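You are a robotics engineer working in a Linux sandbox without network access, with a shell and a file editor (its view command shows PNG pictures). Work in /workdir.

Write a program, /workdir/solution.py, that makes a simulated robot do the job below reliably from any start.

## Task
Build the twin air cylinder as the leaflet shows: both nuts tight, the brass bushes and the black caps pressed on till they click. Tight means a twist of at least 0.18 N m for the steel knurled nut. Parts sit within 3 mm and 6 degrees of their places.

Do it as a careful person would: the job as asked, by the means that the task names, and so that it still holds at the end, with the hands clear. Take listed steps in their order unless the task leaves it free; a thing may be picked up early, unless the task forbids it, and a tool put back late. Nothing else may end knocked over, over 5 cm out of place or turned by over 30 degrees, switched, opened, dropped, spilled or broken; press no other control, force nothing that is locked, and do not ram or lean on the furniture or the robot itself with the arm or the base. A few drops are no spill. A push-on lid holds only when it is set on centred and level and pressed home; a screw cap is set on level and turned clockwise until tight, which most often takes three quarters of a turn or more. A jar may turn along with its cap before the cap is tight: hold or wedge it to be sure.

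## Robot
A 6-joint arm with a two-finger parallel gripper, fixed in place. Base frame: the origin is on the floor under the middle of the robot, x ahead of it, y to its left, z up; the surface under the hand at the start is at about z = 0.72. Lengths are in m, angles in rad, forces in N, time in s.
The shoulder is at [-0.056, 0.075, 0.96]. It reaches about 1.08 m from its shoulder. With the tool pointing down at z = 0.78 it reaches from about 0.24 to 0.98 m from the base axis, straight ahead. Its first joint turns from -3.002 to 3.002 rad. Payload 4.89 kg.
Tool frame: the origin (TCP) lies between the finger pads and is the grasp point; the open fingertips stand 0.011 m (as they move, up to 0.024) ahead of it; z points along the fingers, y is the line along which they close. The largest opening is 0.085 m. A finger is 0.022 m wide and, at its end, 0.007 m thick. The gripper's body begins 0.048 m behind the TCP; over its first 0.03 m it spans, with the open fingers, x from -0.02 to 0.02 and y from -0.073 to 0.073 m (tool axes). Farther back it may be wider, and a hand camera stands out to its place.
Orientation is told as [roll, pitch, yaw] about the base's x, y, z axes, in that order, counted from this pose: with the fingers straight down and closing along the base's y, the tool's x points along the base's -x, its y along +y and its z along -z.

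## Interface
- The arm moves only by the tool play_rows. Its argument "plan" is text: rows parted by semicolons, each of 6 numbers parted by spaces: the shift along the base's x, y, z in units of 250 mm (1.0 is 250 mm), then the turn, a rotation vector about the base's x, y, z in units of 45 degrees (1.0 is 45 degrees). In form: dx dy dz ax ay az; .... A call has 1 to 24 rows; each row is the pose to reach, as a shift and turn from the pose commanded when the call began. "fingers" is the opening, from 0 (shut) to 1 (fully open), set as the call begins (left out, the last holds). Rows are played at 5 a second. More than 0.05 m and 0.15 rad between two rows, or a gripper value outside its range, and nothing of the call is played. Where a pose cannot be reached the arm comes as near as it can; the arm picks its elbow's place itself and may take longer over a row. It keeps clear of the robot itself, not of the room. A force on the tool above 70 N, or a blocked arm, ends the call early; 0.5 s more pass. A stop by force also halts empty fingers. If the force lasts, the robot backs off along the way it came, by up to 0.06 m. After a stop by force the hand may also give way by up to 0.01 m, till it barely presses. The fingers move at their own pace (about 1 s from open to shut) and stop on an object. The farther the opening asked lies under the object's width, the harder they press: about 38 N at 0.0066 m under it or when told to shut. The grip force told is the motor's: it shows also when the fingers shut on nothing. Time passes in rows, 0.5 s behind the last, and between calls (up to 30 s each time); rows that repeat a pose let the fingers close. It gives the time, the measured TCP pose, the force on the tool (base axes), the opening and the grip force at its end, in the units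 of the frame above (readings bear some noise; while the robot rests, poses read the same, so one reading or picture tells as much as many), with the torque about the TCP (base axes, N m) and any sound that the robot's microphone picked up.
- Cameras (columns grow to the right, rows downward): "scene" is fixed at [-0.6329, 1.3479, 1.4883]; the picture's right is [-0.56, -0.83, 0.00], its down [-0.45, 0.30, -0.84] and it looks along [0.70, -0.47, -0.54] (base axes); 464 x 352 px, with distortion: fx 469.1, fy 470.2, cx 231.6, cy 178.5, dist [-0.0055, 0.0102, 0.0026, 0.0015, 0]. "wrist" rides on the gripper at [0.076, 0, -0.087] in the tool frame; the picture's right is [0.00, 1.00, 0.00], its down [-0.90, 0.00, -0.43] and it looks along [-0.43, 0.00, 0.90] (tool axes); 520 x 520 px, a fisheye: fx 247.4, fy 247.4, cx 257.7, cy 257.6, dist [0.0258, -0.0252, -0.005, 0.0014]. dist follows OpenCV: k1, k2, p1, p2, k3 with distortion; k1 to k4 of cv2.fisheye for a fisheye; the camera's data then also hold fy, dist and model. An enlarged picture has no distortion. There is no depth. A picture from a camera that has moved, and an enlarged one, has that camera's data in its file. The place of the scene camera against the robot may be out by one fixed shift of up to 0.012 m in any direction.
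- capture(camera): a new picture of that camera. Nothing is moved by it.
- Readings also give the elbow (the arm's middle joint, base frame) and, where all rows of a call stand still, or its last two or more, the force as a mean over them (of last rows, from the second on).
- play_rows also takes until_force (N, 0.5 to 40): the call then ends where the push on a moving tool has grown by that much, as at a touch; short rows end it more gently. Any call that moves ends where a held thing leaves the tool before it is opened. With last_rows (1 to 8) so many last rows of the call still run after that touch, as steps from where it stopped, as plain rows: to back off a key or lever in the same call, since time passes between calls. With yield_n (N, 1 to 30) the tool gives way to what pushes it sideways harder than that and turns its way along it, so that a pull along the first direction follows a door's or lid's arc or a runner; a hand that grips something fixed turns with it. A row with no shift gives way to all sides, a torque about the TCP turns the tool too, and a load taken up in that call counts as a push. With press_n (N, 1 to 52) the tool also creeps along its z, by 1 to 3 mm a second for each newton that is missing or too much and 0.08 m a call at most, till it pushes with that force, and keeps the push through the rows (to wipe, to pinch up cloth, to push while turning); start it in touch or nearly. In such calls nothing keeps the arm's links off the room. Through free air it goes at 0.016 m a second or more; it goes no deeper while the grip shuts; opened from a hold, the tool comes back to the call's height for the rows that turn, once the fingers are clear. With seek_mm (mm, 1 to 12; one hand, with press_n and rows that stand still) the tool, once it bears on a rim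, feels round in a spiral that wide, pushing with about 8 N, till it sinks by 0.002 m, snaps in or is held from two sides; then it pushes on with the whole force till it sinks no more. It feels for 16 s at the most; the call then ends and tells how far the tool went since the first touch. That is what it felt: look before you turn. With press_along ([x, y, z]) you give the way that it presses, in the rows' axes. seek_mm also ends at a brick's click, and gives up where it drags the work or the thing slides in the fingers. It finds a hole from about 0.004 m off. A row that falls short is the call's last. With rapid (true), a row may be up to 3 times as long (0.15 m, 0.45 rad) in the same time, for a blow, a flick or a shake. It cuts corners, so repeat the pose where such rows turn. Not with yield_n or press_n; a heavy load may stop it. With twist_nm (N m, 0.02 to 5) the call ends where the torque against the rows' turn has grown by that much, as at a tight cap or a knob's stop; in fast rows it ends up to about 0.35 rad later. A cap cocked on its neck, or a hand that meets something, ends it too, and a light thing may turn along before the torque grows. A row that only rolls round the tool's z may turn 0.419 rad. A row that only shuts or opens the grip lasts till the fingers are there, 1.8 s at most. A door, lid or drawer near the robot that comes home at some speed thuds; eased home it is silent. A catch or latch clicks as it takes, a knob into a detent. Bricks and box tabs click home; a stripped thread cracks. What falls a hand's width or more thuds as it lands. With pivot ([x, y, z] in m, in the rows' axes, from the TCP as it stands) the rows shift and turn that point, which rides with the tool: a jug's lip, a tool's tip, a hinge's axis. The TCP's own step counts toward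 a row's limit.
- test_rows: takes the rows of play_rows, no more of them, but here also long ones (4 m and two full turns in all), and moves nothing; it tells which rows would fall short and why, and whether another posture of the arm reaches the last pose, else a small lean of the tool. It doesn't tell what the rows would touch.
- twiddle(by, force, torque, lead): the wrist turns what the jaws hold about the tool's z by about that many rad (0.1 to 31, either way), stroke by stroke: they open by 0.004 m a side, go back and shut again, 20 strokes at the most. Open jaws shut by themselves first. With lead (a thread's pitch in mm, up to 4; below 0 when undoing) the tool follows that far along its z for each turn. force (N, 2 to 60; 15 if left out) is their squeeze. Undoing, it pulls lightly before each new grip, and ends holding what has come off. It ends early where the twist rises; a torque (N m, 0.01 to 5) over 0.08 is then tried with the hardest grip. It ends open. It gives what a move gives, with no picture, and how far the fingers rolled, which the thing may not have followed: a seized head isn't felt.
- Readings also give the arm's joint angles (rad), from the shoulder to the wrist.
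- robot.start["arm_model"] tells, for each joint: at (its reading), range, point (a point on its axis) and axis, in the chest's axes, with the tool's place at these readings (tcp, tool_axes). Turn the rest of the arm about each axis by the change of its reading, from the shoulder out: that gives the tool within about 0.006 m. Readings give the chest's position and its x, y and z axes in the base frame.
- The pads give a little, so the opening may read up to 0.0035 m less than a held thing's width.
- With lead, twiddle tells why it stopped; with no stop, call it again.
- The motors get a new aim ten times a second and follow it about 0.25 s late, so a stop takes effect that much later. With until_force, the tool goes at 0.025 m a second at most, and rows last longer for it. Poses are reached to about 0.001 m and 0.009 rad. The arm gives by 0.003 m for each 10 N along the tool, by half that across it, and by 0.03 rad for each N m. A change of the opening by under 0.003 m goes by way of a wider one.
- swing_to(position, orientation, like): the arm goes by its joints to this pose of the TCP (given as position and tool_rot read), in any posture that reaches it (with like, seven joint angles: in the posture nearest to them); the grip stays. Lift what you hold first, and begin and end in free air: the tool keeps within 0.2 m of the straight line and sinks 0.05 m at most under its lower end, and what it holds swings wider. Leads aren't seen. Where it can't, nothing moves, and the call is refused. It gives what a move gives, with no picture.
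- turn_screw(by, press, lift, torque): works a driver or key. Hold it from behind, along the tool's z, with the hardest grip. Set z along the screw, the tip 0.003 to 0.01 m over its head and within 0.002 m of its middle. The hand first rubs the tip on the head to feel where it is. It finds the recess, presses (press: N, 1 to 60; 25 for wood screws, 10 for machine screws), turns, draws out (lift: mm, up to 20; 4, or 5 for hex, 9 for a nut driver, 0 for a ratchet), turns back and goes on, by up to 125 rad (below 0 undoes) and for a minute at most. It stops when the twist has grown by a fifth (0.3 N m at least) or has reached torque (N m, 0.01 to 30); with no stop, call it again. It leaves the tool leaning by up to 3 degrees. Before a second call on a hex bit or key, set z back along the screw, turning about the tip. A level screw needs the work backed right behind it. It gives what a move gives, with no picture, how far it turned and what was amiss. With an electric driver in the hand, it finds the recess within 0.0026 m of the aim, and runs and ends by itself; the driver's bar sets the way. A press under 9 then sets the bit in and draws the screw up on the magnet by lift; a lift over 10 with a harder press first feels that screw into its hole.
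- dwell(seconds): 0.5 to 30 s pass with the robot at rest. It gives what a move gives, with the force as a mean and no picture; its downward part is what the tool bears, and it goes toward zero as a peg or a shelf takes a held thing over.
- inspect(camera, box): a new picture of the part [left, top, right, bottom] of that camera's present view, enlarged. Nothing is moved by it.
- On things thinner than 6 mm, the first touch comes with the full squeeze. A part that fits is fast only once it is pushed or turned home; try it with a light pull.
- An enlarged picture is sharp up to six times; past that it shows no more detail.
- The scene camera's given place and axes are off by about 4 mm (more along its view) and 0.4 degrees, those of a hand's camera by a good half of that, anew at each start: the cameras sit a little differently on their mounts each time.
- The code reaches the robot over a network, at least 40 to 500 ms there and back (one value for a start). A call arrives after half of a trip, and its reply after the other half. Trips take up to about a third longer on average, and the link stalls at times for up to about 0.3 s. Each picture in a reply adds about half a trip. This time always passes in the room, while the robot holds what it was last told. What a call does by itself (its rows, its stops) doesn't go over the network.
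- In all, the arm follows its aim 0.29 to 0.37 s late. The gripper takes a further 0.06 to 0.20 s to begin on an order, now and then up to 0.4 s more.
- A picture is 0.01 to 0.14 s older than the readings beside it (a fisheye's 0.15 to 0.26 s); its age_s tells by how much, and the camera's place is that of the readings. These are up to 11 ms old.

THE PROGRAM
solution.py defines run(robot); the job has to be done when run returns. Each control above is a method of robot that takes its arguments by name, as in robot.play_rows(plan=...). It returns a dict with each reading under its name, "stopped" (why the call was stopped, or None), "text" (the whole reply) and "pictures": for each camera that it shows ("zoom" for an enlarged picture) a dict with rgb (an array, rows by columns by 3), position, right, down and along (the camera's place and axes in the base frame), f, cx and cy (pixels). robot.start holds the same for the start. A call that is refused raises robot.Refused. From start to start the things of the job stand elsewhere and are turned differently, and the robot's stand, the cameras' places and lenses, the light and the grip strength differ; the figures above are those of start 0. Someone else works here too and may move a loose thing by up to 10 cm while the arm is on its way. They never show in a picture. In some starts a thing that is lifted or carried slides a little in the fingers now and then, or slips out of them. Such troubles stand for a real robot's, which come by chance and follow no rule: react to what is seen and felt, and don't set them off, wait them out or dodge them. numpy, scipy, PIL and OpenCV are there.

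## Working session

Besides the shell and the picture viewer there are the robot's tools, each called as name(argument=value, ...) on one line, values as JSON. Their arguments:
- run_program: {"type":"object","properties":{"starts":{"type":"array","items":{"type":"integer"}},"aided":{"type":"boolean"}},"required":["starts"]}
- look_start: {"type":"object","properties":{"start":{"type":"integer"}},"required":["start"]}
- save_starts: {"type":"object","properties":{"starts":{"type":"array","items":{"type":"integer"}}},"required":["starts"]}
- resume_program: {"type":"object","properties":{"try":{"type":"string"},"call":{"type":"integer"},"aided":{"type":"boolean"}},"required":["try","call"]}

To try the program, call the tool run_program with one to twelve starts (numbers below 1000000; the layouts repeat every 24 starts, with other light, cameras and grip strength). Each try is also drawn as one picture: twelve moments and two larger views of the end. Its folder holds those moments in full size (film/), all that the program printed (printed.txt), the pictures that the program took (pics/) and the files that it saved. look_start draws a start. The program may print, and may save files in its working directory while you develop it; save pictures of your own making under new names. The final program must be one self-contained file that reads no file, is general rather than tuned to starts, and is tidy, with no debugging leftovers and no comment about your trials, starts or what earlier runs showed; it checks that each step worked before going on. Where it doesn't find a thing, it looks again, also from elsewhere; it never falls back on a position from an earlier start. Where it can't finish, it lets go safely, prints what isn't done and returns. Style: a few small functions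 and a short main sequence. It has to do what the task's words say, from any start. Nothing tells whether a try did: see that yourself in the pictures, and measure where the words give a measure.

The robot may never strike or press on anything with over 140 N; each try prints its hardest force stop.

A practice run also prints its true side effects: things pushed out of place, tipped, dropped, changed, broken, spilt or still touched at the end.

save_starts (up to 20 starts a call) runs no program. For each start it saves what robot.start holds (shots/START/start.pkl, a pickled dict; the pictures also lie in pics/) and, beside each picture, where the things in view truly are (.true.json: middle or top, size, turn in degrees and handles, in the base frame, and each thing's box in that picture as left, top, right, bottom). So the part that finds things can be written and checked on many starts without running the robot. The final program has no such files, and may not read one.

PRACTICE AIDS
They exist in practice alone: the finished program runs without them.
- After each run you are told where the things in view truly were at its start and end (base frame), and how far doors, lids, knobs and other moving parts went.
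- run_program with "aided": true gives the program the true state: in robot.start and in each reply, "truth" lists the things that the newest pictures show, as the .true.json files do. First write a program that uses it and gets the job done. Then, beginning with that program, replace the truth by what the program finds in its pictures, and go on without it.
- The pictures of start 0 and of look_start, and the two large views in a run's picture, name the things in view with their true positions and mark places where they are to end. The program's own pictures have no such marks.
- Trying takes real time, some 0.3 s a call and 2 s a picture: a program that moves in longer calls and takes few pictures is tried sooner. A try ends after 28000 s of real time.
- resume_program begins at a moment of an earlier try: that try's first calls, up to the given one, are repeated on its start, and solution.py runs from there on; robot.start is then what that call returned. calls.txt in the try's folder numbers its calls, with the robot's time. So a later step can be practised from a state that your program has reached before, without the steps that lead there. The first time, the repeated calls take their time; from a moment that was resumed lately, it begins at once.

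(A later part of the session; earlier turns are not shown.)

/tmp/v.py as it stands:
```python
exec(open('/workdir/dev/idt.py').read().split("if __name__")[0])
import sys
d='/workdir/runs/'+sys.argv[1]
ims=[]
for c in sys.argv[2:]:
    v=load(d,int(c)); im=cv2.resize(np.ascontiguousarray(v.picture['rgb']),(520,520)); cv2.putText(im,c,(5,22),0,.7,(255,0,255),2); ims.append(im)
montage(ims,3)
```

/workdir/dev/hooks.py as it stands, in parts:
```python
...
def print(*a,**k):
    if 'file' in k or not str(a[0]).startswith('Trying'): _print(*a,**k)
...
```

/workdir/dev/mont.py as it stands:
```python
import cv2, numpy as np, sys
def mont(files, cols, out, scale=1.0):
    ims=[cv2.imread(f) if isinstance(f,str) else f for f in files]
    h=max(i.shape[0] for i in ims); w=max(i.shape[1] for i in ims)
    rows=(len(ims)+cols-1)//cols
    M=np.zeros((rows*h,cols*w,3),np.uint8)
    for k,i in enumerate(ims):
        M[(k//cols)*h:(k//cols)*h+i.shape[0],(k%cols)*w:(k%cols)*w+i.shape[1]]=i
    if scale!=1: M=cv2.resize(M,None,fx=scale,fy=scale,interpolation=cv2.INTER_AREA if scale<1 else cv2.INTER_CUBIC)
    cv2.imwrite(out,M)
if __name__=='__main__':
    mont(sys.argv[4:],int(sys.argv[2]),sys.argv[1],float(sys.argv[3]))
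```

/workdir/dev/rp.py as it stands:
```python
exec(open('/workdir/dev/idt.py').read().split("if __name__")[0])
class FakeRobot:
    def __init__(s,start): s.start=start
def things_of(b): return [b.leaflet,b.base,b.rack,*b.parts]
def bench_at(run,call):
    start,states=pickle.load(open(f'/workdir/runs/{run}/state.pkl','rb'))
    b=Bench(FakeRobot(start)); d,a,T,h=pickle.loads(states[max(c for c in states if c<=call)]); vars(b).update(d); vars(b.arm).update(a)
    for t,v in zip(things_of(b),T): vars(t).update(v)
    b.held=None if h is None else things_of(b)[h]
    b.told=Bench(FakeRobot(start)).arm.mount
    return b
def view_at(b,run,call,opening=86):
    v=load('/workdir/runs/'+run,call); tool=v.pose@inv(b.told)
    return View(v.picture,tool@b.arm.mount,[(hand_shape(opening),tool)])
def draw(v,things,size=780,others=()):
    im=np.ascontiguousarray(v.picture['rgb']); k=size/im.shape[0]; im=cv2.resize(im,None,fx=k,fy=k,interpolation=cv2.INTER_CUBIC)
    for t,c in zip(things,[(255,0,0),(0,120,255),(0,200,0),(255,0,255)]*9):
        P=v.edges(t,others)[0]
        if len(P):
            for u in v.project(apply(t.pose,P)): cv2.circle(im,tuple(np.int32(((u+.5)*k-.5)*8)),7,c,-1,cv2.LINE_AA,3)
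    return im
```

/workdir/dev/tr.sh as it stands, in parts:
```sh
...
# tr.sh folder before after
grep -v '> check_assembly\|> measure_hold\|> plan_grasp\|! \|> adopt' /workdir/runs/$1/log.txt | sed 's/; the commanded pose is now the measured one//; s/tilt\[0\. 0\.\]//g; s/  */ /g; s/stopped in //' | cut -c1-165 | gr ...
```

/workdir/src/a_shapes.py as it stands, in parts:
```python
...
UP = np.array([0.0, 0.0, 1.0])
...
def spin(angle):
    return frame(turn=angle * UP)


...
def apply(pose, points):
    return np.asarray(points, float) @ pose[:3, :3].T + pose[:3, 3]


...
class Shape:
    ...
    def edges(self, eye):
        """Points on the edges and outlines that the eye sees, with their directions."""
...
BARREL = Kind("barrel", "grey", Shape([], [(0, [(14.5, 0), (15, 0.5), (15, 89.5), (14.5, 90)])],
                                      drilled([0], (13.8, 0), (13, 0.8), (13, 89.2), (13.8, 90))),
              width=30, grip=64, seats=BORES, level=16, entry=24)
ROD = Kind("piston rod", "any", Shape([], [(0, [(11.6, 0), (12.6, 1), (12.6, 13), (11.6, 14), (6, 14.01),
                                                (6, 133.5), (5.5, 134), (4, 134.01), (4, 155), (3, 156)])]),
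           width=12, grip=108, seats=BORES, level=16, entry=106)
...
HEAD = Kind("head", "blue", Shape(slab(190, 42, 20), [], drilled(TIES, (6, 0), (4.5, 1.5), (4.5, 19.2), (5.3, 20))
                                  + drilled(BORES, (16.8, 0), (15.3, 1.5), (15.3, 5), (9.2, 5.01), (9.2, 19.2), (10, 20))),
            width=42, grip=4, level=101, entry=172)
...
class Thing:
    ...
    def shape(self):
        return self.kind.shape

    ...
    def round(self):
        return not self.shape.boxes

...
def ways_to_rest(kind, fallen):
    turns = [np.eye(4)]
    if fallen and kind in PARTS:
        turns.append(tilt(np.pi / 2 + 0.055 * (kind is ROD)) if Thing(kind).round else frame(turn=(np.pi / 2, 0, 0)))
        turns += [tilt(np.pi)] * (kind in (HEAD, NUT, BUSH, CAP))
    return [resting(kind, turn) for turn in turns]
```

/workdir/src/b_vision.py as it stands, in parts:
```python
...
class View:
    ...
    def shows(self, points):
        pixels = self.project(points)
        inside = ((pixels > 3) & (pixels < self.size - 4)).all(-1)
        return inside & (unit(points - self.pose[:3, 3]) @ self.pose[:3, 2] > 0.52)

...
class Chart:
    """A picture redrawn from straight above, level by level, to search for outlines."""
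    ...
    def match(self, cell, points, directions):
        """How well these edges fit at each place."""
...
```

View /tmp/m.png

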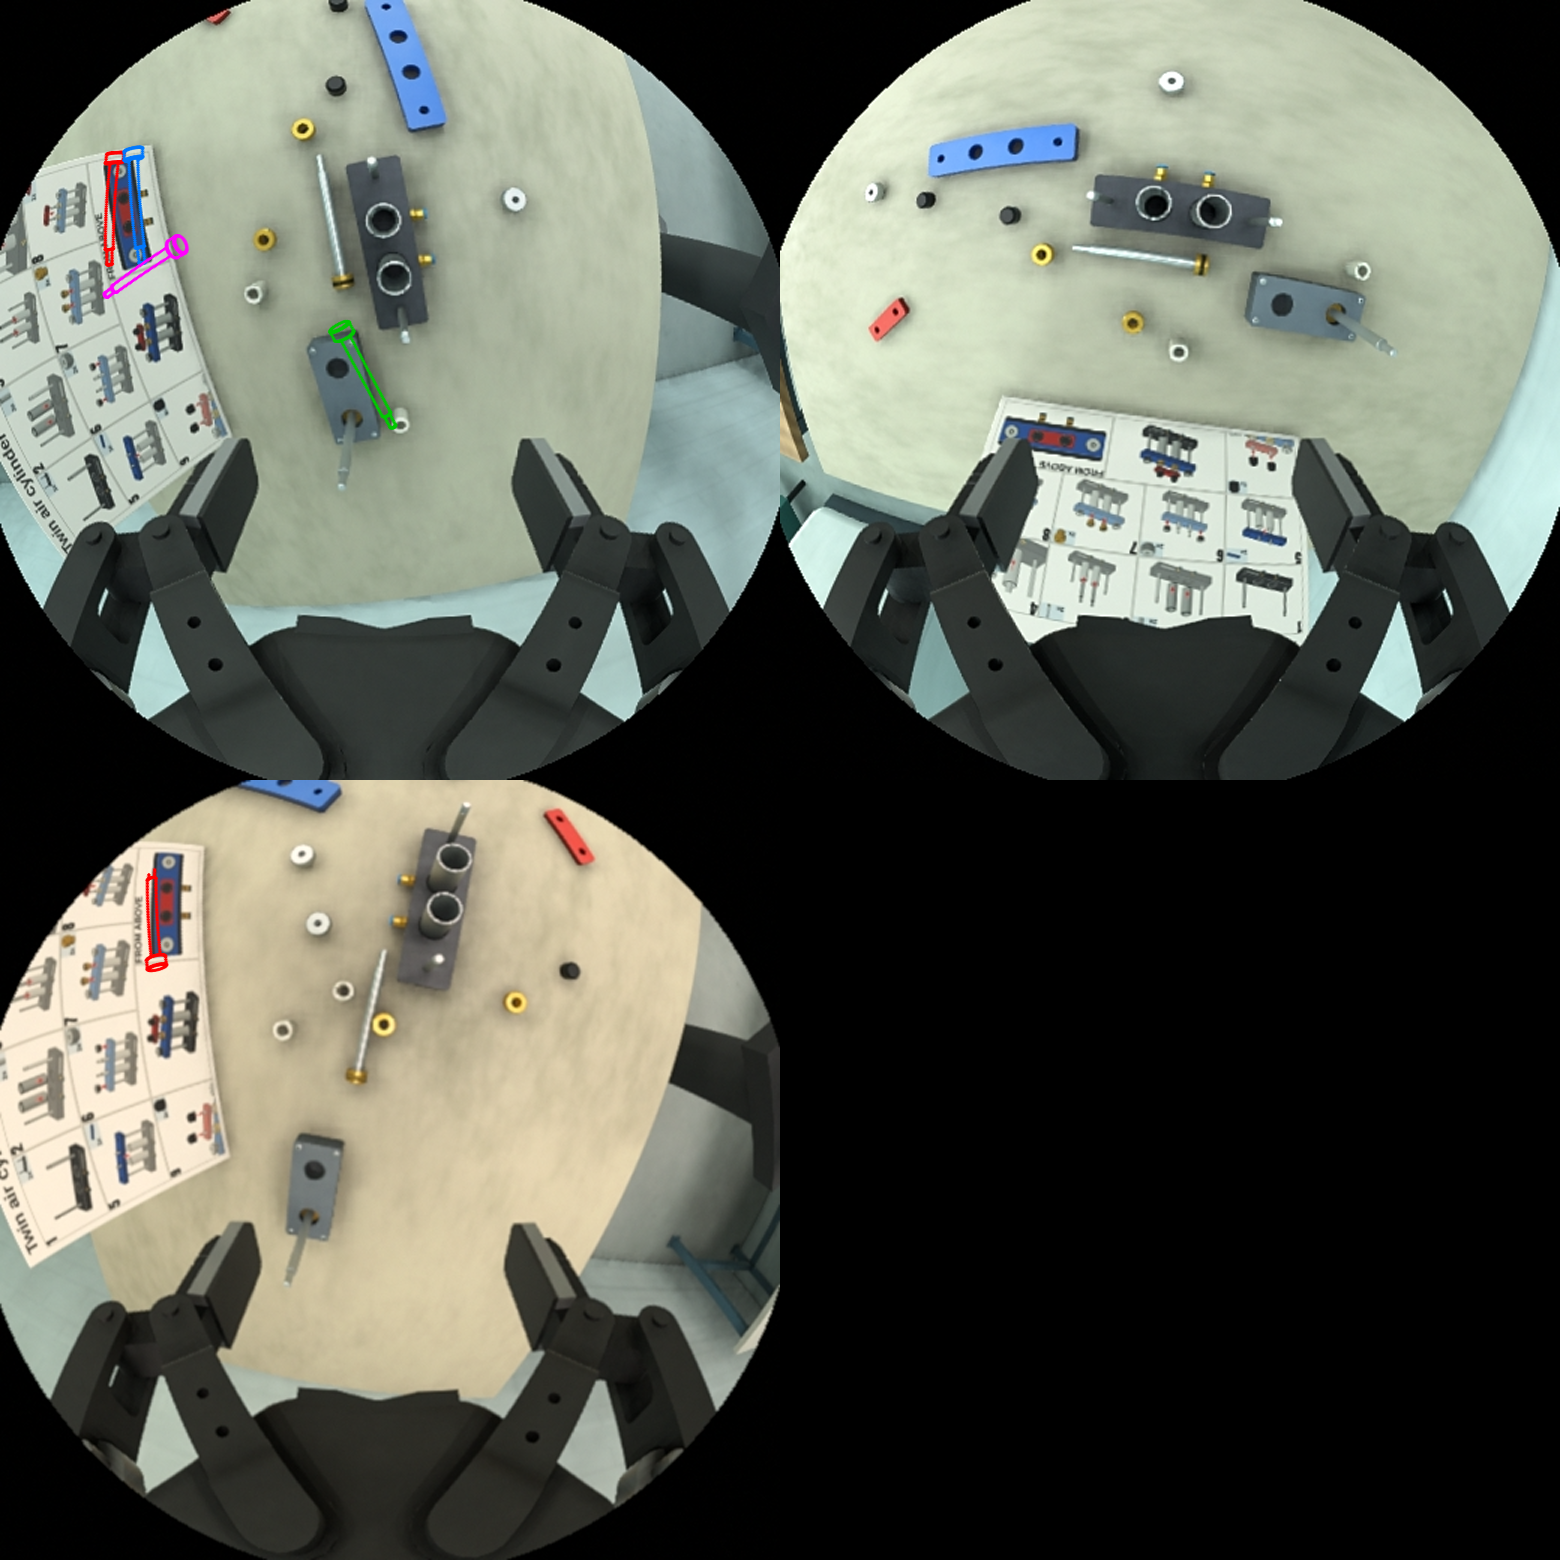

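```bash
cd /workdir && for d in runs/016_* runs/017_* runs/018_*; do grep -B3 -H "left the tool" $d/log.txt | grep -v "! \|TROUBLE" | sed 's/runs.//; s/.log.txt//; s/; the commanded.*//; s/  */ /g' | grep "left the tool" | cut -c1-170; done
```

```text
017_start0:#57 t99 . play 22 [419.8 545.1 995.5] j-0.15 F [0.3, -0.9, 2.2] Tz 0.0 w0.0 thud stopped in row 11: the held thing left the tool
017_start0:#475 t800 . play 14 [362.3 781.4 939.2] j-1.39 F [4.1, 0.0, -0.3] Tz 0.02 w0.0 thud stopped in row 13: the held thing left the tool
017_start13:#93 t192 . play 15 [609.6 792.1 855.6] j2.36 F [-0.2, 0.3, -0.1] Tz 0.0 w0.0 stopped in row 1: the held thing left the tool
017_start13:#454 t950 . play 12 [521.4 397.8 905.6] j-1.73 F [0.1, 0.9, -0.4] Tz -0.02 w0.1 stopped in row 9: the held thing left the tool
017_start14:#187 t314 . play 3 [969.5 436. 787.3] j-0.90 F [-0.5, -0.1, 0.7] Tz -0.01 w0.0 stopped in row 3: the held thing left the tool
017_start14:#447 t766 . play 21 [872. 253.3 812.5] j-2.24 F [0.9, -0.1, -0.8] Tz 0.03 w0.0 thud stopped in row 21: the held thing left the tool
017_start20:#461 t902 . play 19 [766.7 232.8 883.9] j-2.26 F [1.6, -0.4, -0.1] Tz 0.03 w0.0 stopped in row 8: the held thing left the tool
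017_start22:#157 t330 . play 15 [319.5 747.1 793.9] j1.07 F [0.3, 0.1, -0.6] Tz -0.03 w0.0 stopped in row 1: the held thing left the tool
017_start22:#477 t1028 . play 15 [598.8 452.5 924.5] j-2.05 F [-0.8, 1.7, -0.1] Tz -0.01 w0.0 thud stopped in row 13: the held thing left the tool
017_start22:#490 t1054 . play 13 [596. 306.2 776.4] j-1.79 F [0.2, 0.4, 0.0] Tz 0.03 w0.1 stopped in row 1: the held thing left the tool
017_start3:#67 t102 . play 17 [ 52.8 873.3 853.8] j1.68 F [0.2, 0.0, -1.0] Tz 0.01 w0.0 stopped in row 1: the held thing left the tool
```

```bash
cd /workdir && for s in 26 29 32; do echo "=== $s"; grep -E "DROP|TROUBLE|== STEP fit|adopt|  at " runs/018_start$s/log.txt | sed -n '/STEP fit/,$p' | sed 's/  */ /g' | cut -c1-130 | grep -v adopt; done
```

```text
=== 26
#44 t86 == STEP fit barrel cpu39
#53 t113 DROP barrel 20 23 h115
#54 t115 TROUBLE dropped barrel
#60 t123 == STEP fit barrel cpu42
#68 t140 DROP barrel 12 17 h145
#69 t142 TROUBLE dropped barrel
#75 t151 == STEP fit piston rod cpu46
#83 t170 DROP piston rod 14 15 h141
#84 t171 TROUBLE dropped piston rod
#90 t180 == STEP fit piston rod cpu51
#111 t221 == STEP fit sleeve cpu56
#119 t241 DROP sleeve 9 18 h147
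#120 t243 TROUBLE dropped sleeve
#127 t255 == STEP fit sleeve cpu62
#135 t270 DROP sleeve 6 10 h155
#136 t272 TROUBLE dropped sleeve
#143 t283 == STEP fit head cpu68
#151 t299 DROP head 8 17 h141
#152 t301 TROUBLE dropped head
#175 t360 at [788.3 355.4 719.5] tilt[0. 0.] yaw4.2
#177 t372 TROUBLE the head is not where it should be
#198 t429 at [788.5 355.4 719.5] tilt[0. 0.] yaw4.2
#200 t442 TROUBLE the head is not where it should be
#222 t499 at [791.1 355.8 719.5] tilt[0. 0.] yaw4.1
#224 t513 TROUBLE the head is not where it should be
=== 29
#34 t56 == STEP fit barrel cpu28
#53 t85 == STEP fit barrel cpu31
#72 t116 == STEP fit piston rod cpu35
#92 t154 == STEP fit piston rod cpu40
#113 t194 == STEP fit sleeve cpu44
#115 t202 TROUBLE the sleeve is not where it should be
#120 t213 at [873.8 549. 719.3] tilt[0. 0.] yaw0.0
#128 t231 DROP sleeve 3 19 h105
#129 t234 TROUBLE dropped sleeve
#135 t241 at [923.9 339.2 719.3] tilt[0. 0.] yaw0.0
#170 t305 == STEP fit sleeve cpu65
#190 t342 == STEP fit head cpu71
#216 t401 DROP head 3 13 h125
#217 t403 TROUBLE dropped head
#222 t408 at [551. 521. 719.3] tilt[0. 0.] yaw164.4
#240 t446 == STEP fit nut cpu88
#302 t558 == STEP fit nut cpu93
#310 t576 DROP nut 23 28 h156
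#311 t578 TROUBLE dropped nut
#318 t585 at [647.5 359.4 840.3] tilt[0. 0.] yaw0.0
#414 t730 TROUBLE the nut does not run down its thread
#500 t833 == STEP fit bush cpu108
#520 t864 == STEP fit bush cpu111
#528 t880 DROP bush 7 13 h150
#529 t881 TROUBLE dropped bush
#536 t889 at [715.7 597.4 743.3] tilt[0. 0.] yaw0.0
#586 t979 == STEP fit yoke cpu125
#605 t1008 == STEP fit cap cpu129
#624 t1036 == STEP fit cap cpu132
=== 32
#36 t74 == STEP fit barrel cpu38
#55 t105 == STEP fit barrel cpu41
#63 t122 DROP barrel 14 17 h122
#64 t124 TROUBLE dropped barrel
#71 t137 == STEP fit piston rod cpu45
#79 t154 DROP piston rod 1 7 h104
#80 t156 TROUBLE dropped piston rod
#87 t164 at [554.6 647.2 724.9] tilt[0. 0.] yaw135.1
#107 t204 == STEP fit piston rod cpu58
#115 t222 DROP piston rod 6 8 h140
#116 t223 TROUBLE dropped piston rod
#122 t232 == STEP fit sleeve cpu64
#130 t249 DROP sleeve 8 12 h174
#131 t250 TROUBLE dropped sleeve
#138 t262 == STEP fit sleeve cpu70
#146 t279 DROP sleeve 5 12 h122
#147 t281 TROUBLE dropped sleeve
#156 t297 TROUBLE the sleeve is not where it should be
#163 t309 == STEP fit head cpu82
#171 t325 DROP head 1 15 h59
#172 t327 TROUBLE dropped head
#177 t333 at [565.2 257.1 719.9] tilt[0. 0.] yaw133.0
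#195 t372 == STEP fit nut cpu96
#203 t391 DROP nut 8 14 h136
#204 t393 TROUBLE dropped nut
#212 t400 at [728.6 464.1 719.9] tilt[0. 0.] yaw0.0
#269 t508 == STEP fit nut cpu108
#372 t692 == STEP fit bush cpu114
#380 t708 DROP bush 9 17 h151
#381 t710 TROUBLE dropped bush
#391 t726 at [791.1 331.2 743.9] tilt[0. 0.] yaw0.0
#442 t828 == STEP fit bush cpu140
#450 t846 DROP bush 15 16 h32
#451 t848 TROUBLE dropped bush
#456 t856 at [867.7 273.5 719.9] tilt[0. 0.] yaw0.0
#477 t895 == STEP fit yoke cpu149
#496 t927 == STEP fit cap cpu153
#515 t956 == STEP fit cap cpu156
#523 t973 DROP cap 11 16 h180
#524 t975 TROUBLE dropped cap
#532 t981 at [500.1 317.5 719.9] tilt[0. 0.] yaw0.0
```

```bash
cd /workdir && for s in 26 29 32; do echo "=== $s"; grep -E "see look_on_guide" runs/018_start$s/log.txt | sed 's/  */ /g; s/tilt\[.*yaw[-0-9.]*//' | cut -c1-130 | sort -k1,1 -k6,6nr -s | awk '{k=$1; if(k!=p){print; c=0} else if(c++<0) print; p=k}' | sort -t'#' -k2n; done
```

```text
=== 26
#58 t119 see look_on_guide barrel 0.93 [656.3 250.2 734.8]  d [-0.3 0.2 -0.7] f023
#73 t147 see look_on_guide barrel 0.94 [620. 287.7 734.9]  d [-0.1 0.7 -0.6] f027
#88 t174 see look_on_guide piston rod 0.89 [656.3 249.8 736.1]  d [-0.3 -0.1 0.6] f031
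#111 t221 see look_on_guide piston rod 0.90 [620.5 288. 734.9]  d [ 0.3 0.8 -0.6] f041
#125 t248 see look_on_guide sleeve 0.61 [657.7 250.6 801.9]  d [1. 0.4 5.1] f050
#141 t277 see look_on_guide sleeve 0.65 [620.2 286.6 777.7]  d [ 0.1 -0.6 1.1] f060
#157 t306 see look_on_guide head 0.67 [635.6 270.9 802.7]  d [ -2.8 2.2 -17.8] f069
=== 29
#53 t85 see look_on_guide barrel 0.90 [717.1 279.7 735.1]  d [ 0.2 -0.1 -8.2] f022
#72 t116 see look_on_guide barrel 0.88 [677.1 312.6 735. ]  d [ 0.4 -0.4 -8.3] f028
#92 t154 see look_on_guide piston rod 0.84 [717.3 278.6 734.6]  d [ 0.4 -1.3 -0.7] f033
#113 t194 see look_on_guide piston rod 0.80 [677.5 312.1 734.9]  d [ 0.8 -0.5 -0.4] f040
#170 t305 see look_on_guide sleeve 0.76 [716.7 279.2 749.7]  d [-0.2 -0.9 -6.4] f054
#190 t342 see look_on_guide sleeve 0.85 [676.2 312. 749.4]  d [-0.3 -1.1 -6.7] f066
#240 t446 see look_on_guide head 0.88 [697.2 296.4 820.1]  d [ 0.5 -0.2 -0.2] f082
#259 t480 see look_on_guide nut 0.89 [755.8 248.5 847.1]  d [-0.2 -0.3 6.8] f089
#338 t619 see look_on_guide nut 0.92 [638.2 344.8 847. ]  d [-0.3 0.4 6.7] f097
#520 t864 see look_on_guide bush 0.96 [717.3 280.1 828.2]  d [-0.1 -0.1 -0.1] f103
#586 t979 see look_on_guide bush 0.94 [677.2 313. 828.5]  d [ 0.3 -0.1 0.2] f114
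#605 t1008 see look_on_guide yoke 0.92 [696.7 295.9 869.1]  d [-0.4 -0.5 -0.2] f122
#624 t1036 see look_on_guide cap 0.97 [717.3 280. 881.7]  d [-0.2 0. 0.4] f131
#643 t1064 see look_on_guide cap 0.98 [676.8 312.7 881.4]  d [-0.2 -0.3 0.1] f138
=== 32
#55 t105 see look_on_guide barrel 0.94 [529.2 543.3 735.5]  d [-0.1 -0.2 -4.4] f022
#68 t128 see look_on_guide barrel 0.94 [486.3 572.6 735.5]  d [ 0.2 0.2 -8.4] f027
#107 t204 see look_on_guide piston rod 0.87 [529.1 543.6 735.9]  d [-0.4 0.2 -0. ] f034
#120 t226 see look_on_guide piston rod 0.91 [486.4 572.4 736. ]  d [0.1 0.1 0.1] f038
#136 t255 see look_on_guide sleeve 0.63 [530.2 542.9 768.6]  d [ 0.7 -0.5 -1.6] f048
#152 t286 see look_on_guide sleeve 0.59 [489.4 569.3 827.6]  d [ 3.1 -2.9 10.1] f068
#161 t303 see look_on_guide sleeve 0.60 [486.2 572.6 744.9]  d [-0.1 0.3 -5. ] f071
#195 t372 see look_on_guide head 0.88 [508.1 558.2 820.5]  d [ 0.1 0.3 -0.4] f089
#231 t438 see look_on_guide nut 0.93 [571.3 515.8 847.3]  d [ 0.2 0.1 -2.6] f101
#290 t548 see look_on_guide nut 0.97 [445. 600.4 847.6]  d [ 0. -0.4 6.7] f105
#442 t828 see look_on_guide bush 0.95 [529.4 543.9 828.8]  d [-0.3 0. -0.1] f119
#477 t895 see look_on_guide bush 0.93 [486.1 572.8 828.8]  d [-0.3 0.2 -0.1] f128
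#496 t927 see look_on_guide yoke 0.93 [507.8 558.2 870.3]  d [ 0.1 -0.2 0.4] f136
#515 t956 see look_on_guide cap 1.00 [529.6 543.7 882. ]  d [ 0.2 -0.1 0.1] f145
#551 t1015 see look_on_guide cap 0.94 [486.5 573.2 882.2]  d [0.2 0.4 0.3] f160
```

```bash
cd /workdir/runs && python3 ../dev/mont.py /tmp/m.png 3 0.8 018_start26/f050.jpg 018_start26/f060.jpg 018_start32/f071.jpg 018_start29/f054.jpg 018_start29/f066.jpg 018_start26/f069.jpg; grep -n "^#12[5-7] " 018_start26/log.txt | cut -c1-140
```

```text
269:#125 t248      see look_on_guide sleeve 0.51 [657.9 249.5 759.3] tilt[0. 0.] yaw134.6 d [ 1.2 -0.7  3. ]  f045
270:#125 t248      see look_on_guide sleeve 0.49 [657.9 248.3 757. ] tilt[0. 0.] yaw134.6 d [ 1.2 -1.9 -6. ]  f046
271:#125 t248      see look_on_guide sleeve 0.52 [658.7 248.7 773.1] tilt[0. 0.] yaw134.6 d [ 2.  -1.6 -3.4]  f047
272:#125 t248      see look_on_guide sleeve 0.45 [657.  250.5 783.4] tilt[0. 0.] yaw134.6 d [0.4 0.2 0.1]  f048
273:#125 t248      see look_on_guide sleeve 0.54 [658.  250.2 791.7] tilt[0. 0.] yaw134.6 d [ 1.3 -0.   1.6]  f049
274:#125 t248      see look_on_guide sleeve 0.61 [657.7 250.6 801.9] tilt[0. 0.] yaw134.6 d [1.  0.4 5.1]  f050
275:#125 t248      see look_on_guide sleeve 0.52 [655.  248.2 805.8] tilt[0. 0.] yaw134.6 d [-1.6 -2.   2.2]  f051
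276:#125 t248      see look_on_guide sleeve 0.51 [659.7 248.1 821.6] tilt[0. 0.] yaw134.6 d [ 3.1 -2.1 11.3]  f052
277:#125 t248      see look_on_guide sleeve 0.56 [660.  247.9 826.8] tilt[0. 0.] yaw134.6 d [ 3.3 -2.3  9.6]  f053
278:#125 t248      see look_on_guide sleeve 0.60 [660.1 247.8 827.1] tilt[0. 0.] yaw134.6 d [ 3.4 -2.4  3.3]  f054
279:#125 t248    > search
280:#126 t255      . play 8 {'fingers': 1.0} [ 627.4  320.8 1069.6] j-1.66 F [-0.54, 0.12, 0.58] Tz -0.01 w84.9  
281:#126 t255      > scan
282:#127 t255  > fit sleeve-26
283:#127 t255  == STEP fit sleeve cpu62
284:#127 t255  > fit sleeve+26
285:#127 t255    > pick_up sleeve+26
286:#127 t255      > plan_grasp sleeve+26
287:#127 t255        grasp [635.6 382.4 755.4] tilt[0. 0.] yaw0.0 open36 via None
```

View /tmp/m.png

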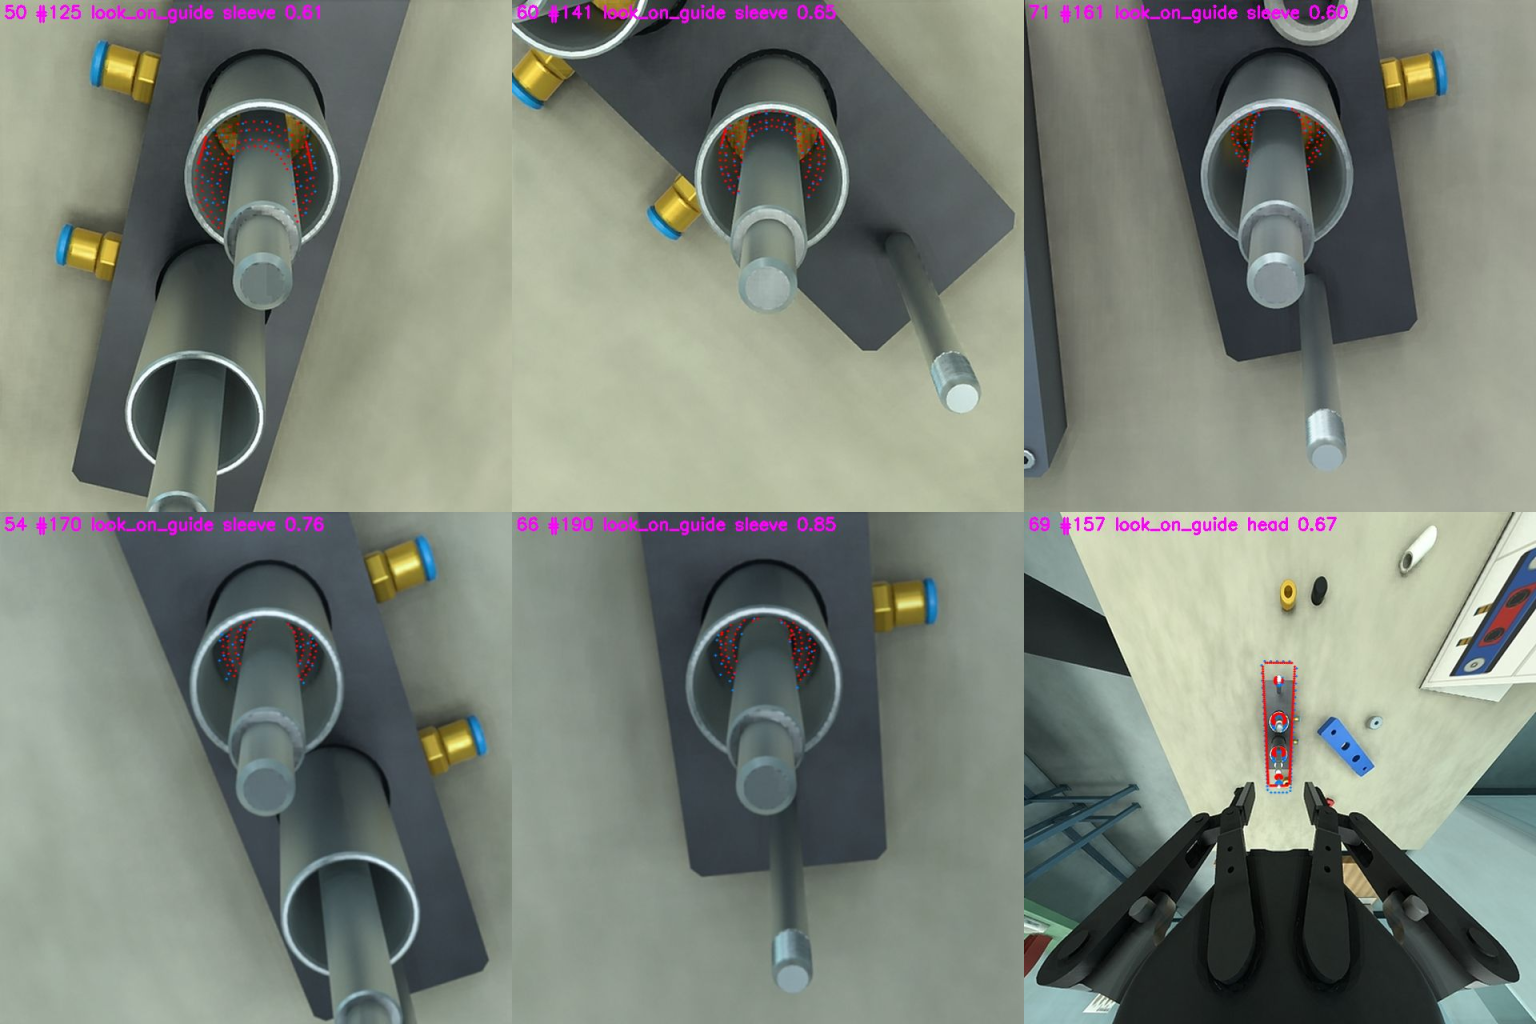

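```bash
cd /workdir && awk '/^#33[0-9] /,/^#50[0-9] /' runs/018_start29/log.txt | sed 's/; the commanded pose is now the measured one//; s/tilt\[0\. 0\.\]//g; s/  */ /g; s/stopped in //' | grep -E "nut_gap|twist|TROUBLE|press|STEP" | cut -c1-150 | head -70
```

```text
#331 t608 . play 2 {'press_n': 6} [637.5 345.1 877.1] j-2.38 F [-0.14, 0.15, -0.93] Tz -0.03 w27.1 
#332 t609 . play 2 {'press_n': 6} [637.4 345. 876.1] j-2.38 F [-1.51, -0.55, 4.29] Tz 0.01 w27.1 
#333 t610 . play 2 {'press_n': 6} [637.4 345.1 876.1] j-2.38 F [-1.68, -0.42, 5.67] Tz -0.02 w27.1 
#334 t615 . play 22 {'press_n': 5, 'twist_nm': 0.15} [639.1 344.7 875.5] j0.61 F [-1.6, 1.0, 4.3] Tz 0.02 w27.1 
#340 t622 see nut_gap nut 0.91 [638.3 344.8 847.2] yaw141.0 d [ 0.2 -0. 0.3] 
#345 t627 see nut_gap nut 0.89 [638.2 344.7 847.5] yaw141.0 d [-0.2 -0.1 0.3] 
#348 t635 . play 14 {'twist_nm': 0.15, 'press_n': 5} [638.1 345. 878.6] j2.70 F [-0.3, 0.0, 4.8] Tz 0.02 w27.8 
#350 t637 see nut_gap nut 0.90 [638.2 344.9 846.7] yaw141.0 d [ 0. 0.3 -0.9] 
#353 t646 . play 14 {'twist_nm': 0.15} [638.3 345.1 875. ] j2.70 F [0.6, -0.3, 0.1] Tz 0.06 w27.8 
#355 t647 see nut_gap nut 0.92 [638.4 344.9 845.7] yaw141.0 d [ 0.3 -0.1 -1. ] 
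#358 t656 . play 14 {'twist_nm': 0.15} [638.3 345. 873.9] j2.70 F [0.0, -0.9, 0.6] Tz 0.03 w27.5 
#360 t657 see nut_gap nut 0.88 [638.1 344.8 844.4] yaw141.0 d [-0.3 -0.1 -1.4] 
#363 t665 . play 14 {'twist_nm': 0.15} [638.5 345. 872.8] j2.71 F [-1.4, 2.7, 0.4] Tz 0.04 w27.6 
#365 t666 see nut_gap nut 0.90 [638.3 344.5 843.3] yaw141.0 d [ 0.1 -0.2 -1.1] 
#368 t675 . play 14 {'twist_nm': 0.15} [638.1 344.6 871.3] j2.71 F [-1.1, -0.3, 0.2] Tz 0.03 w28.1 
#370 t676 see nut_gap nut 0.90 [638.3 344.5 842.2] yaw141.0 d [ 0. -0. -1.1] 
#373 t685 . play 14 {'twist_nm': 0.15} [638.2 344.6 870.4] j2.70 F [-1.0, 3.7, 0.0] Tz 0.09 w27.2 
#375 t687 see nut_gap nut 0.91 [638.2 344.6 841.1] yaw141.0 d [-0.1 0.1 -1.1] 
#378 t693 . play 8 {'twist_nm': 0.15} [638.3 344.6 870.1] j-1.61 F [-0.7, -0.7, 0.9] Tz -0.17 w27.4 row 4: the torque grew by the amount asked
#380 t695 see nut_gap nut 0.83 [638.2 344.5 841.2] yaw141.0 d [-0. -0.1 0.1] 
#383 t699 . play 10 {'twist_nm': 0.15} [638.8 344.6 873.2] j-2.46 F [1.0, -0.5, 0.6] Tz -0.11 w27.2 row 3: the torque grew by the amount asked
#385 t700 see nut_gap nut 0.85 [638.4 344.6 841.1] yaw141.0 d [ 0.2 0. -0.1] 
#388 t704 . play 8 {'twist_nm': 0.15} [638.1 344.7 873.2] j-2.26 F [0.8, -0.9, 0.4] Tz -0.14 w27.3 row 3: the torque grew by the amount asked
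#390 t705 see nut_gap nut 0.86 [638.1 344.6 841. ] yaw141.0 d [-0.3 -0. -0.1] 
#393 t709 . play 7 {'twist_nm': 0.15} [638.2 344.6 873.3] j-2.69 F [0.0, 0.3, 0.6] Tz 0.03 w27.2 row 2: the torque grew by the amount asked
#395 t710 see nut_gap nut 0.85 [638.4 344.6 841.4] yaw141.0 d [ 0.3 -0. 0.4] 
#398 t713 . play 12 {'twist_nm': 0.15} [638.1 344.7 873.4] j-2.67 F [-0.6, -0.5, 0.8] Tz 0.01 w27.1 row 2: the torque grew by the amount asked
#400 t714 see nut_gap nut 0.85 [638.6 344.4 841.7] yaw141.0 d [ 0.2 -0.1 0.4] 
#403 t718 . play 14 {'twist_nm': 0.15} [638.1 344.5 874. ] j-2.62 F [0.7, -0.7, 0.0] Tz 0.02 w27.5 row 2: the torque grew by the amount asked
#405 t720 see nut_gap nut 0.87 [638.3 344.4 841.3] yaw141.0 d [-0.3 -0. -0.5] 
#408 t723 . play 11 {'twist_nm': 0.15} [638.1 344.5 872.8] j-2.64 F [0.6, 0.4, 1.5] Tz 0.0 w27.4 row 2: the torque grew by the amount asked
#410 t724 see nut_gap nut 0.85 [638.4 344.4 841.1] yaw141.0 d [ 0.1 -0. -0.2] 
#413 t728 . play 8 {'twist_nm': 0.15} [638.1 344.5 872.8] j-2.60 F [0.2, -1.1, 0.8] Tz 0.02 w27.1 row 2: the torque grew by the amount asked
#414 t730 TROUBLE the nut does not run down its thread
#420 t740 see nut_gap nut 0.90 [638. 344.8 840.2] yaw141.0 d [-0.4 0.4 -0.9] 
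#425 t746 see nut_gap nut 0.85 [637.9 344.6 840.8] yaw141.0 d [-0. -0.2 0.7] 
#428 t750 . play 5 {'twist_nm': 0.15} [638.1 344.7 873. ] j-2.56 F [0.4, 0.1, 1.1] Tz 0.05 w27.3 row 2: the torque grew by the amount asked
#430 t751 see nut_gap nut 0.89 [638.6 344.5 841.3] yaw141.0 d [ 0.6 -0.1 0.5] 
#433 t754 . play 11 {'twist_nm': 0.15} [639.1 344.2 873.9] j-2.50 F [-0.1, -0.2, 0.2] Tz -0.03 w27.6 row 3: the torque grew by the amount asked
#435 t756 see nut_gap nut 0.87 [638.2 344.3 841. ] yaw141.0 d [-0.4 -0.2 -0.3] 
#438 t760 . play 7 {'twist_nm': 0.15} [638.8 344.4 873.3] j-2.45 F [-0.8, 0.9, 0.4] Tz 0.02 w27.6 row 3: the torque grew by the amount asked
#440 t761 see nut_gap nut 0.89 [638. 344.6 840.9] yaw141.0 d [-0.2 0.3 -0.1] 
#443 t765 . play 6 {'twist_nm': 0.15} [638. 344.7 872.8] j-2.45 F [-1.0, 0.6, 0.6] Tz 0.01 w27.5 row 2: the torque grew by the amount asked
#445 t766 see nut_gap nut 0.88 [638.2 344.6 840.9] yaw141.0 d [ 0.2 0. -0. ] 
#448 t770 . play 6 {'twist_nm': 0.15} [638. 344.8 872.7] j-2.34 F [-0.4, 0.0, 1.3] Tz 0.01 w27.7 row 3: the torque grew by the amount asked
#450 t771 see nut_gap nut 0.88 [638.3 344.5 841.1] yaw141.0 d [ 0.1 -0.1 0.2] 
#453 t775 . play 8 {'twist_nm': 0.15} [637.5 345.2 873.5] j-2.30 F [-0.6, 0.5, 0.1] Tz 0.0 w27.8 row 3: the torque grew by the amount asked
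#455 t777 see nut_gap nut 0.88 [638.2 344.6 840.8] yaw141.0 d [-0.1 0. -0.2] 
#458 t781 . play 5 {'twist_nm': 0.15} [638.1 344.8 872.8] j-2.27 F [0.6, 0.8, -0.4] Tz -0.05 w27.3 row 3: the torque grew by the amount asked
#460 t782 see nut_gap nut 0.88 [637.9 344.8 840.6] yaw141.0 d [-0.2 0.2 -0.2] 
#461 t784 == STEP tighten nut cpu107
#463 t786 see nut_gap nut 0.87 [637.6 344.7 840.6] yaw141.0 d [-0.8 0.3 0.3] 
#470 t794 . play 24 {'twist_nm': 0.23} [637.6 344.6 872.7] j-2.67 F [0.2, 0.6, 0.7] Tz -0.27 w28.0 row 2: the torque grew by the amount asked
#473 t798 see nut_gap nut 0.89 [637.9 344.4 840.9] yaw141.0 d [ 0.3 -0.3 0.3] 
#474 t800 == STEP tighten nut cpu107
#476 t802 see nut_gap nut 0.88 [755.5 248.5 840.2] yaw141.0 d [-1.1 -0.2 -0.1] 
#483 t811 . play 24 {'twist_nm': 0.23} [755.9 248.4 872.6] j-2.68 F [1.0, 1.0, 0.7] Tz -0.22 w27.2 row 2: the torque grew by the amount asked
#486 t815 see nut_gap nut 0.88 [755.7 248.3 840.5] yaw141.0 d [ 0.2 -0.2 0.3] 
#487 t817 == STEP tighten nut cpu107
#489 t819 see nut_gap nut 0.88 [637.7 344.6 841. ] yaw141.0 d [-0.2 0.2 0. ] 
#496 t828 . play 24 {'twist_nm': 0.23} [637.6 344.9 873.3] j-2.69 F [0.6, 0.2, -0.6] Tz -0.24 w28.2 row 2: the torque grew by the amount asked
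#499 t831 see nut_gap nut 0.89 [638.1 344.7 841.3] yaw141.0 d [0.4 0.2 0.3] 
```

```bash
cd /workdir && grep -n -E "^#17[3-7] " runs/018_start26/log.txt | grep see | cut -c1-140; python3 /tmp/v.py 018_start25 239 && cp /tmp/m.png /tmp/a.png && python3 - <<'E'
import cv2,numpy as np,re
a=cv2.imread('/tmp/a.png')[:,:520]
L=[l.split()[-1] for l in open('/workdir/runs/018_start26/log.txt') if re.match(r'#17[57] ',l) and 'see' in l and 'head' in l]
ims=[a]+[cv2.resize(cv2.imread('/workdir/runs/018_start26/%s.jpg'%f),(520,520)) for f in (L[0],L[-1])]
cv2.imwrite('/tmp/m.png',np.hstack(ims))
E
```

```text
365:#175 t360        see likeness head 0.58 [788.3 355.4 719.5] tilt[0. 0.] yaw4.2 d [-2.6 -1.3  0. ] True f071
373:#177 t372      see pick_up head 0.20 [788.7 355.3 719.5] tilt[0. 0.] yaw4.4 d [ 0.4 -0.1  0. ]  f072
```

View /tmp/m.png

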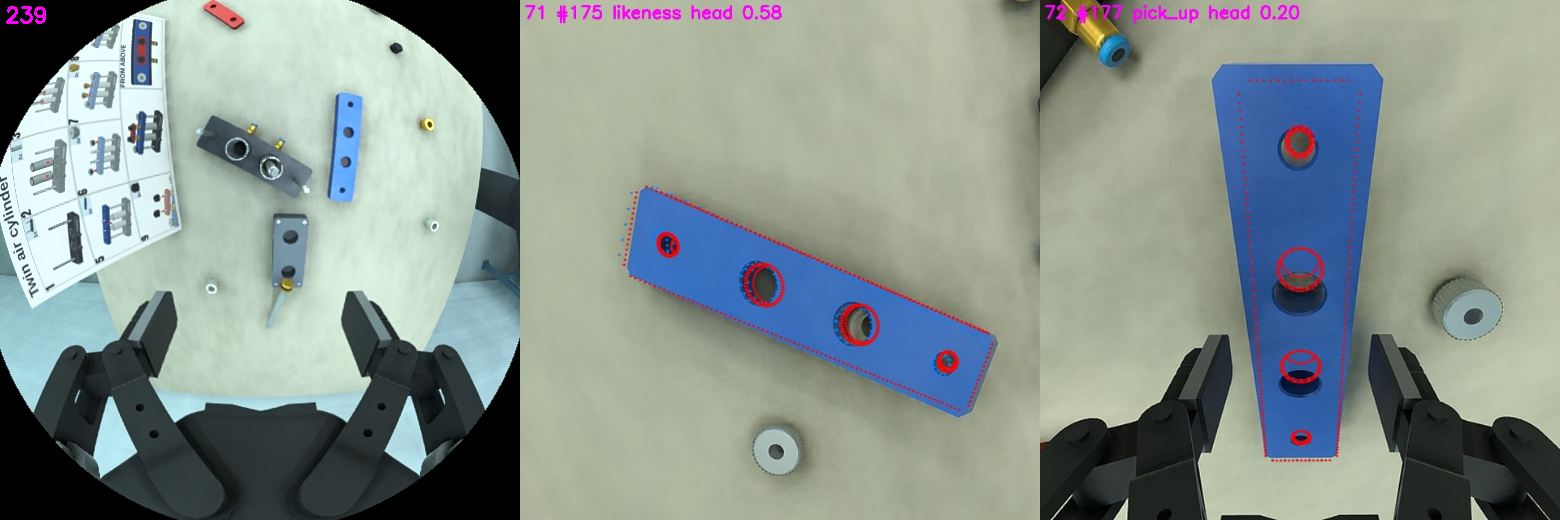

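```bash
cd /workdir && cat > /tmp/t.py <<'E'
exec(open('/workdir/dev/rp.py').read())
def wides(run,c0): return [int(l.split()[0]) for l in open(f'/workdir/runs/{run}/calls.txt') if l.split()[-1]=='capture' and int(l.split()[0])>c0]
for run,c0,mid in (('018_start31',118,(723,436)),('018_start33',193,(457,629)),('018_start25',232,(386,770))):
  b=bench_at(run,c0); t=b.held; b.held=None; t.known=False
  for c in wides(run,c0):
    v=view_at(b,run,c); m=np.r_[mid,b.table]
    if norm(v.pose[:2,3]-mid)>260 or not v.shows(m): continue
    rest=ways_to_rest(ROD,True)[1]
    points, directions = ROD.shape.edges(apply(inv(rest), 600 * UP))
    chosen = np.flatnonzero(abs(directions @ rest[2, :3]) < 0.9); n=len(chosen)
    points, directions = (column[chosen[::1 + len(chosen) // 80]] for column in (points, directions))
    out=[]
    for cell in (3,2,1.5):
        ch=Chart(v,m,120); k=int(120/cell); w=int(20/cell)
        out.append(max(ch.match(cell,apply(p,points),directions@p[:3,:3].T)[k-w:k+w,k-w:k+w].max() for p in [spin(y)@rest for y in np.arange(0,6.28,1.6*cell/78)]))
    print(run,c,int(norm(v.pose[:2,3]-mid)),np.array(out),n,(abs(directions[:,2])>.9).mean())
E
python3 /tmp/t.py
```

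```text
018_start31 124 60 [0.39 0.37 0.43] 264 0.48484848484848486
018_start31 130 48 [0.36 0.39 0.45] 264 0.48484848484848486
018_start31 134 144 [0.43 0.4  0.43] 264 0.48484848484848486
018_start31 139 147 [0.37 0.38 0.37] 264 0.48484848484848486
018_start31 143 107 [0.45 0.39 0.41] 264 0.48484848484848486
018_start31 157 259 [0.38 0.41 0.42] 264 0.48484848484848486
018_start31 161 175 [0.44 0.42 0.43] 264 0.48484848484848486
018_start31 171 257 [0.37 0.38 0.41] 264 0.48484848484848486
018_start31 173 67 [0.41 0.43 0.46] 264 0.48484848484848486
018_start31 177 220 [0.4  0.46 0.48] 264 0.48484848484848486
018_start33 197 29 [0.39 0.37 0.38] 264 0.48484848484848486
018_start33 200 32 [0.41 0.36 0.41] 264 0.48484848484848486
018_start33 204 101 [0.37 0.35 0.36] 264 0.48484848484848486
018_start33 208 137 [0.38 0.39 0.36] 264 0.48484848484848486
018_start33 211 85 [0.42 0.37 0.42] 264 0.48484848484848486
018_start33 226 222 [0.42 0.44 0.42] 264 0.48484848484848486
018_start33 230 126 [0.39 0.39 0.4 ] 264 0.48484848484848486
018_start33 241 119 [0.39 0.42 0.42] 264 0.48484848484848486
018_start33 245 234 [0.36 0.41 0.47] 264 0.48484848484848486
018_start25 254 98 [0.57 0.6  0.62] 264 0.48484848484848486
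018_start25 281 237 [0.49 0.56 0.55] 264 0.48484848484848486
018_start25 285 253 [0.51 0.53 0.54] 264 0.48484848484848486
018_start25 287 75 [0.45 0.49 0.51] 264 0.48484848484848486
018_start25 290 167 [0.53 0.55 0.58] 264 0.48484848484848486
```

```bash
cd /workdir && cat > /tmp/t.py <<'E'
exec(open('/workdir/dev/rp.py').read())
def wides(run,c0): return [int(l.split()[0]) for l in open(f'/workdir/runs/{run}/calls.txt') if l.split()[-1]=='capture' and int(l.split()[0])>c0]
for run,c0,mid,kind,ri in (('018_start31',118,(723,436),ROD,1),('018_start33',193,(457,629),ROD,1),('018_start25',232,(386,770),ROD,1),('018_start26',152,(787,355),HEAD,0),('018_start25',94,(647,444),BARREL,1)):
  b=bench_at(run,c0); t=b.held; b.held=None; t.known=False; k0=0
  for c in wides(run,c0):
    v=view_at(b,run,c); m=np.r_[mid,b.table]
    if kind is BARREL: m=m+45*np.array([.979,-.205,0])
    if norm(v.pose[:2,3]-mid)>260 or not v.shows(m) or (kind is BARREL and c>169): continue
    k0+=1
    if k0>7: break
    rest=ways_to_rest(kind,True)[ri]
    out=[]
    for cell,ded in ((3,.01),(3,3),(2,2)):
        points, directions = kind.shape.edges(apply(inv(rest), 600 * UP))
        chosen = np.flatnonzero(abs(directions @ rest[2, :3]) < 0.9)
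        chosen=np.sort(chosen[np.unique(np.round(apply(rest,points[chosen])[:,:2]/ded),axis=0,return_index=True)[1]]); n=len(chosen)
        points, directions = (column[chosen[::1 + len(chosen) // 80]] for column in (points, directions))
        ch=Chart(v,m,144); k=int(144/cell); w=int(20/cell)
        out.append(max(ch.match(cell,apply(p,points),directions@p[:3,:3].T)[k-w:k+w,k-w:k+w].max() for p in [spin(y)@rest for y in np.arange(0,6.28,1.6*cell/78)]))
    print(run,c,int(norm(v.pose[:2,3]-mid)),np.array(out),n)
E
python3 /tmp/t.py; sed -n 194,244p runs/018_start25/log.txt | grep see | cut -c1-150
```

```text
018_start31 124 60 [0.4  0.67 0.62] 169
018_start31 130 48 [0.37 0.65 0.61] 169
018_start31 134 144 [0.44 0.69 0.66] 169
018_start31 139 147 [0.38 0.63 0.57] 169
018_start31 143 107 [0.46 0.68 0.61] 169
018_start31 157 259 [0.39 0.49 0.47] 169
018_start31 161 175 [0.45 0.63 0.58] 169
018_start33 197 29 [0.39 0.6  0.53] 169
018_start33 200 32 [0.41 0.6  0.55] 169
018_start33 204 101 [0.38 0.53 0.54] 169
018_start33 208 137 [0.39 0.58 0.55] 169
018_start33 211 85 [0.42 0.63 0.59] 169
018_start33 226 222 [0.43 0.63 0.6 ] 169
018_start33 230 126 [0.4  0.53 0.55] 169
018_start25 254 98 [0.57 0.66 0.64] 169
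018_start25 281 237 [0.49 0.6  0.6 ] 169
018_start25 285 253 [0.51 0.61 0.62] 169
018_start25 287 75 [0.45 0.73 0.71] 169
018_start25 290 167 [0.53 0.6  0.59] 169
018_start26 159 171 [0.68 0.77 0.77] 322
018_start26 163 93 [0.77 0.85 0.85] 322
018_start26 168 253 [0.53 0.67 0.68] 322
018_start26 171 245 [0.43 0.45 0.52] 322
018_start26 174 66 [0.85 0.91 0.89] 322
018_start26 181 3 [0.82 0.87 0.86] 322
018_start26 186 65 [0.81 0.89 0.87] 322
018_start25 100 134 [0.71 0.75 0.79] 100
018_start25 108 103 [0.62 0.72 0.74] 100
018_start25 113 110 [0.61 0.68 0.69] 100
018_start25 125 153 [0.67 0.73 0.76] 100
018_start25 132 67 [0.54 0.63 0.63] 100
018_start25 164 206 [0.6  0.73 0.77] 100
018_start25 168 125 [0.55 0.66 0.73] 100
#102 t177        see likeness barrel 0.55 [646.2 448.5 734.9] tilt[ 989. -148.] yaw-8.5 d [-1.5 -3.5  0. ] True f028
#103 t177        see likeness barrel 0.66 [868.3 711.3 734.9] tilt[-586.  810.] yaw125.9 d [-2.1 -3.4  0. ] True f029
#103 t177        see likeness barrel 0.52 [846.  732.6 734.9] tilt[-749.  662.] yaw138.5 d [0.6 2.7 0. ] True f030
#103 t177        see likeness barrel 0.60 [937.  879.9 734.9] tilt[688. 725.] yaw46.5 d [-0.2 -0.6  0. ] True f031
#103 t177        see likeness barrel 0.60 [947.4 863.5 734.9] tilt[717. 697.] yaw44.2 d [ 2.7 -7.   0. ] True f032
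#109 t195        see likeness barrel 0.60 [646.6 447.1 734.9] tilt[ 986. -166.] yaw-9.5 d [-2.1 -2.8  0. ] True f033
#114 t211        see likeness barrel 0.55 [212.9 261.5 734.9] tilt[ 704. -710.] yaw-45.2 d [-8.3 -4.7  0. ] True f034
#115 t211        see likeness barrel 0.63 [647.2 445.5 734.9] tilt[ 984. -180.] yaw-10.4 d [ 0.1 -4.7  0. ] True f035
#117 t211        see likeness barrel 0.60 [856.5 745.7 734.9] tilt[-759.  651.] yaw139.4 d [1.2 5.6 0. ] True f036
#118 t211        see likeness barrel 0.55 [981.3 856.1 734.9] tilt[-498.  867.] yaw119.9 d [7.2 5.  0. ] True f037
#126 t244        see likeness barrel 0.50 [645.7 446.  734.9] tilt[ 986. -169.] yaw-9.8 d [-2.2 -1.   0. ] True f038
#127 t244        see likeness barrel 0.54 [203.6 271.9 734.9] tilt[ 707. -708.] yaw-45.0 d [-5.1 -8.3  0. ] True f039
#134 t260        see likeness barrel 0.57 [954.5 674.7 734.9] tilt[ 712. -702.] yaw-44.6 d [-1.3  2.6  0. ] True f040
#142 t286        see likeness barrel 0.53 [ 970.8 -243.6  734.9] tilt[711. 703.] yaw44.7 d [ 2.  -2.3  0. ] True f041
#165 t336        see likeness barrel 0.60 [735.3 424.4 734.9] tilt[-984.  176.] yaw169.9 d [3.3 8.8 0. ] True f042
#169 t349        see likeness barrel 0.88 [647.3 444.2 734.9] tilt[ 979. -205.] yaw-11.8 d [-0.2 -0.2  0. ] True f043
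```

```bash
cd /workdir/runs/018_start25 && python3 ../../dev/mont.py /tmp/m.png 3 0.7 f028.jpg f029.jpg f033.jpg f035.jpg f042.jpg f043.jpg
```

```text
(no output)
```

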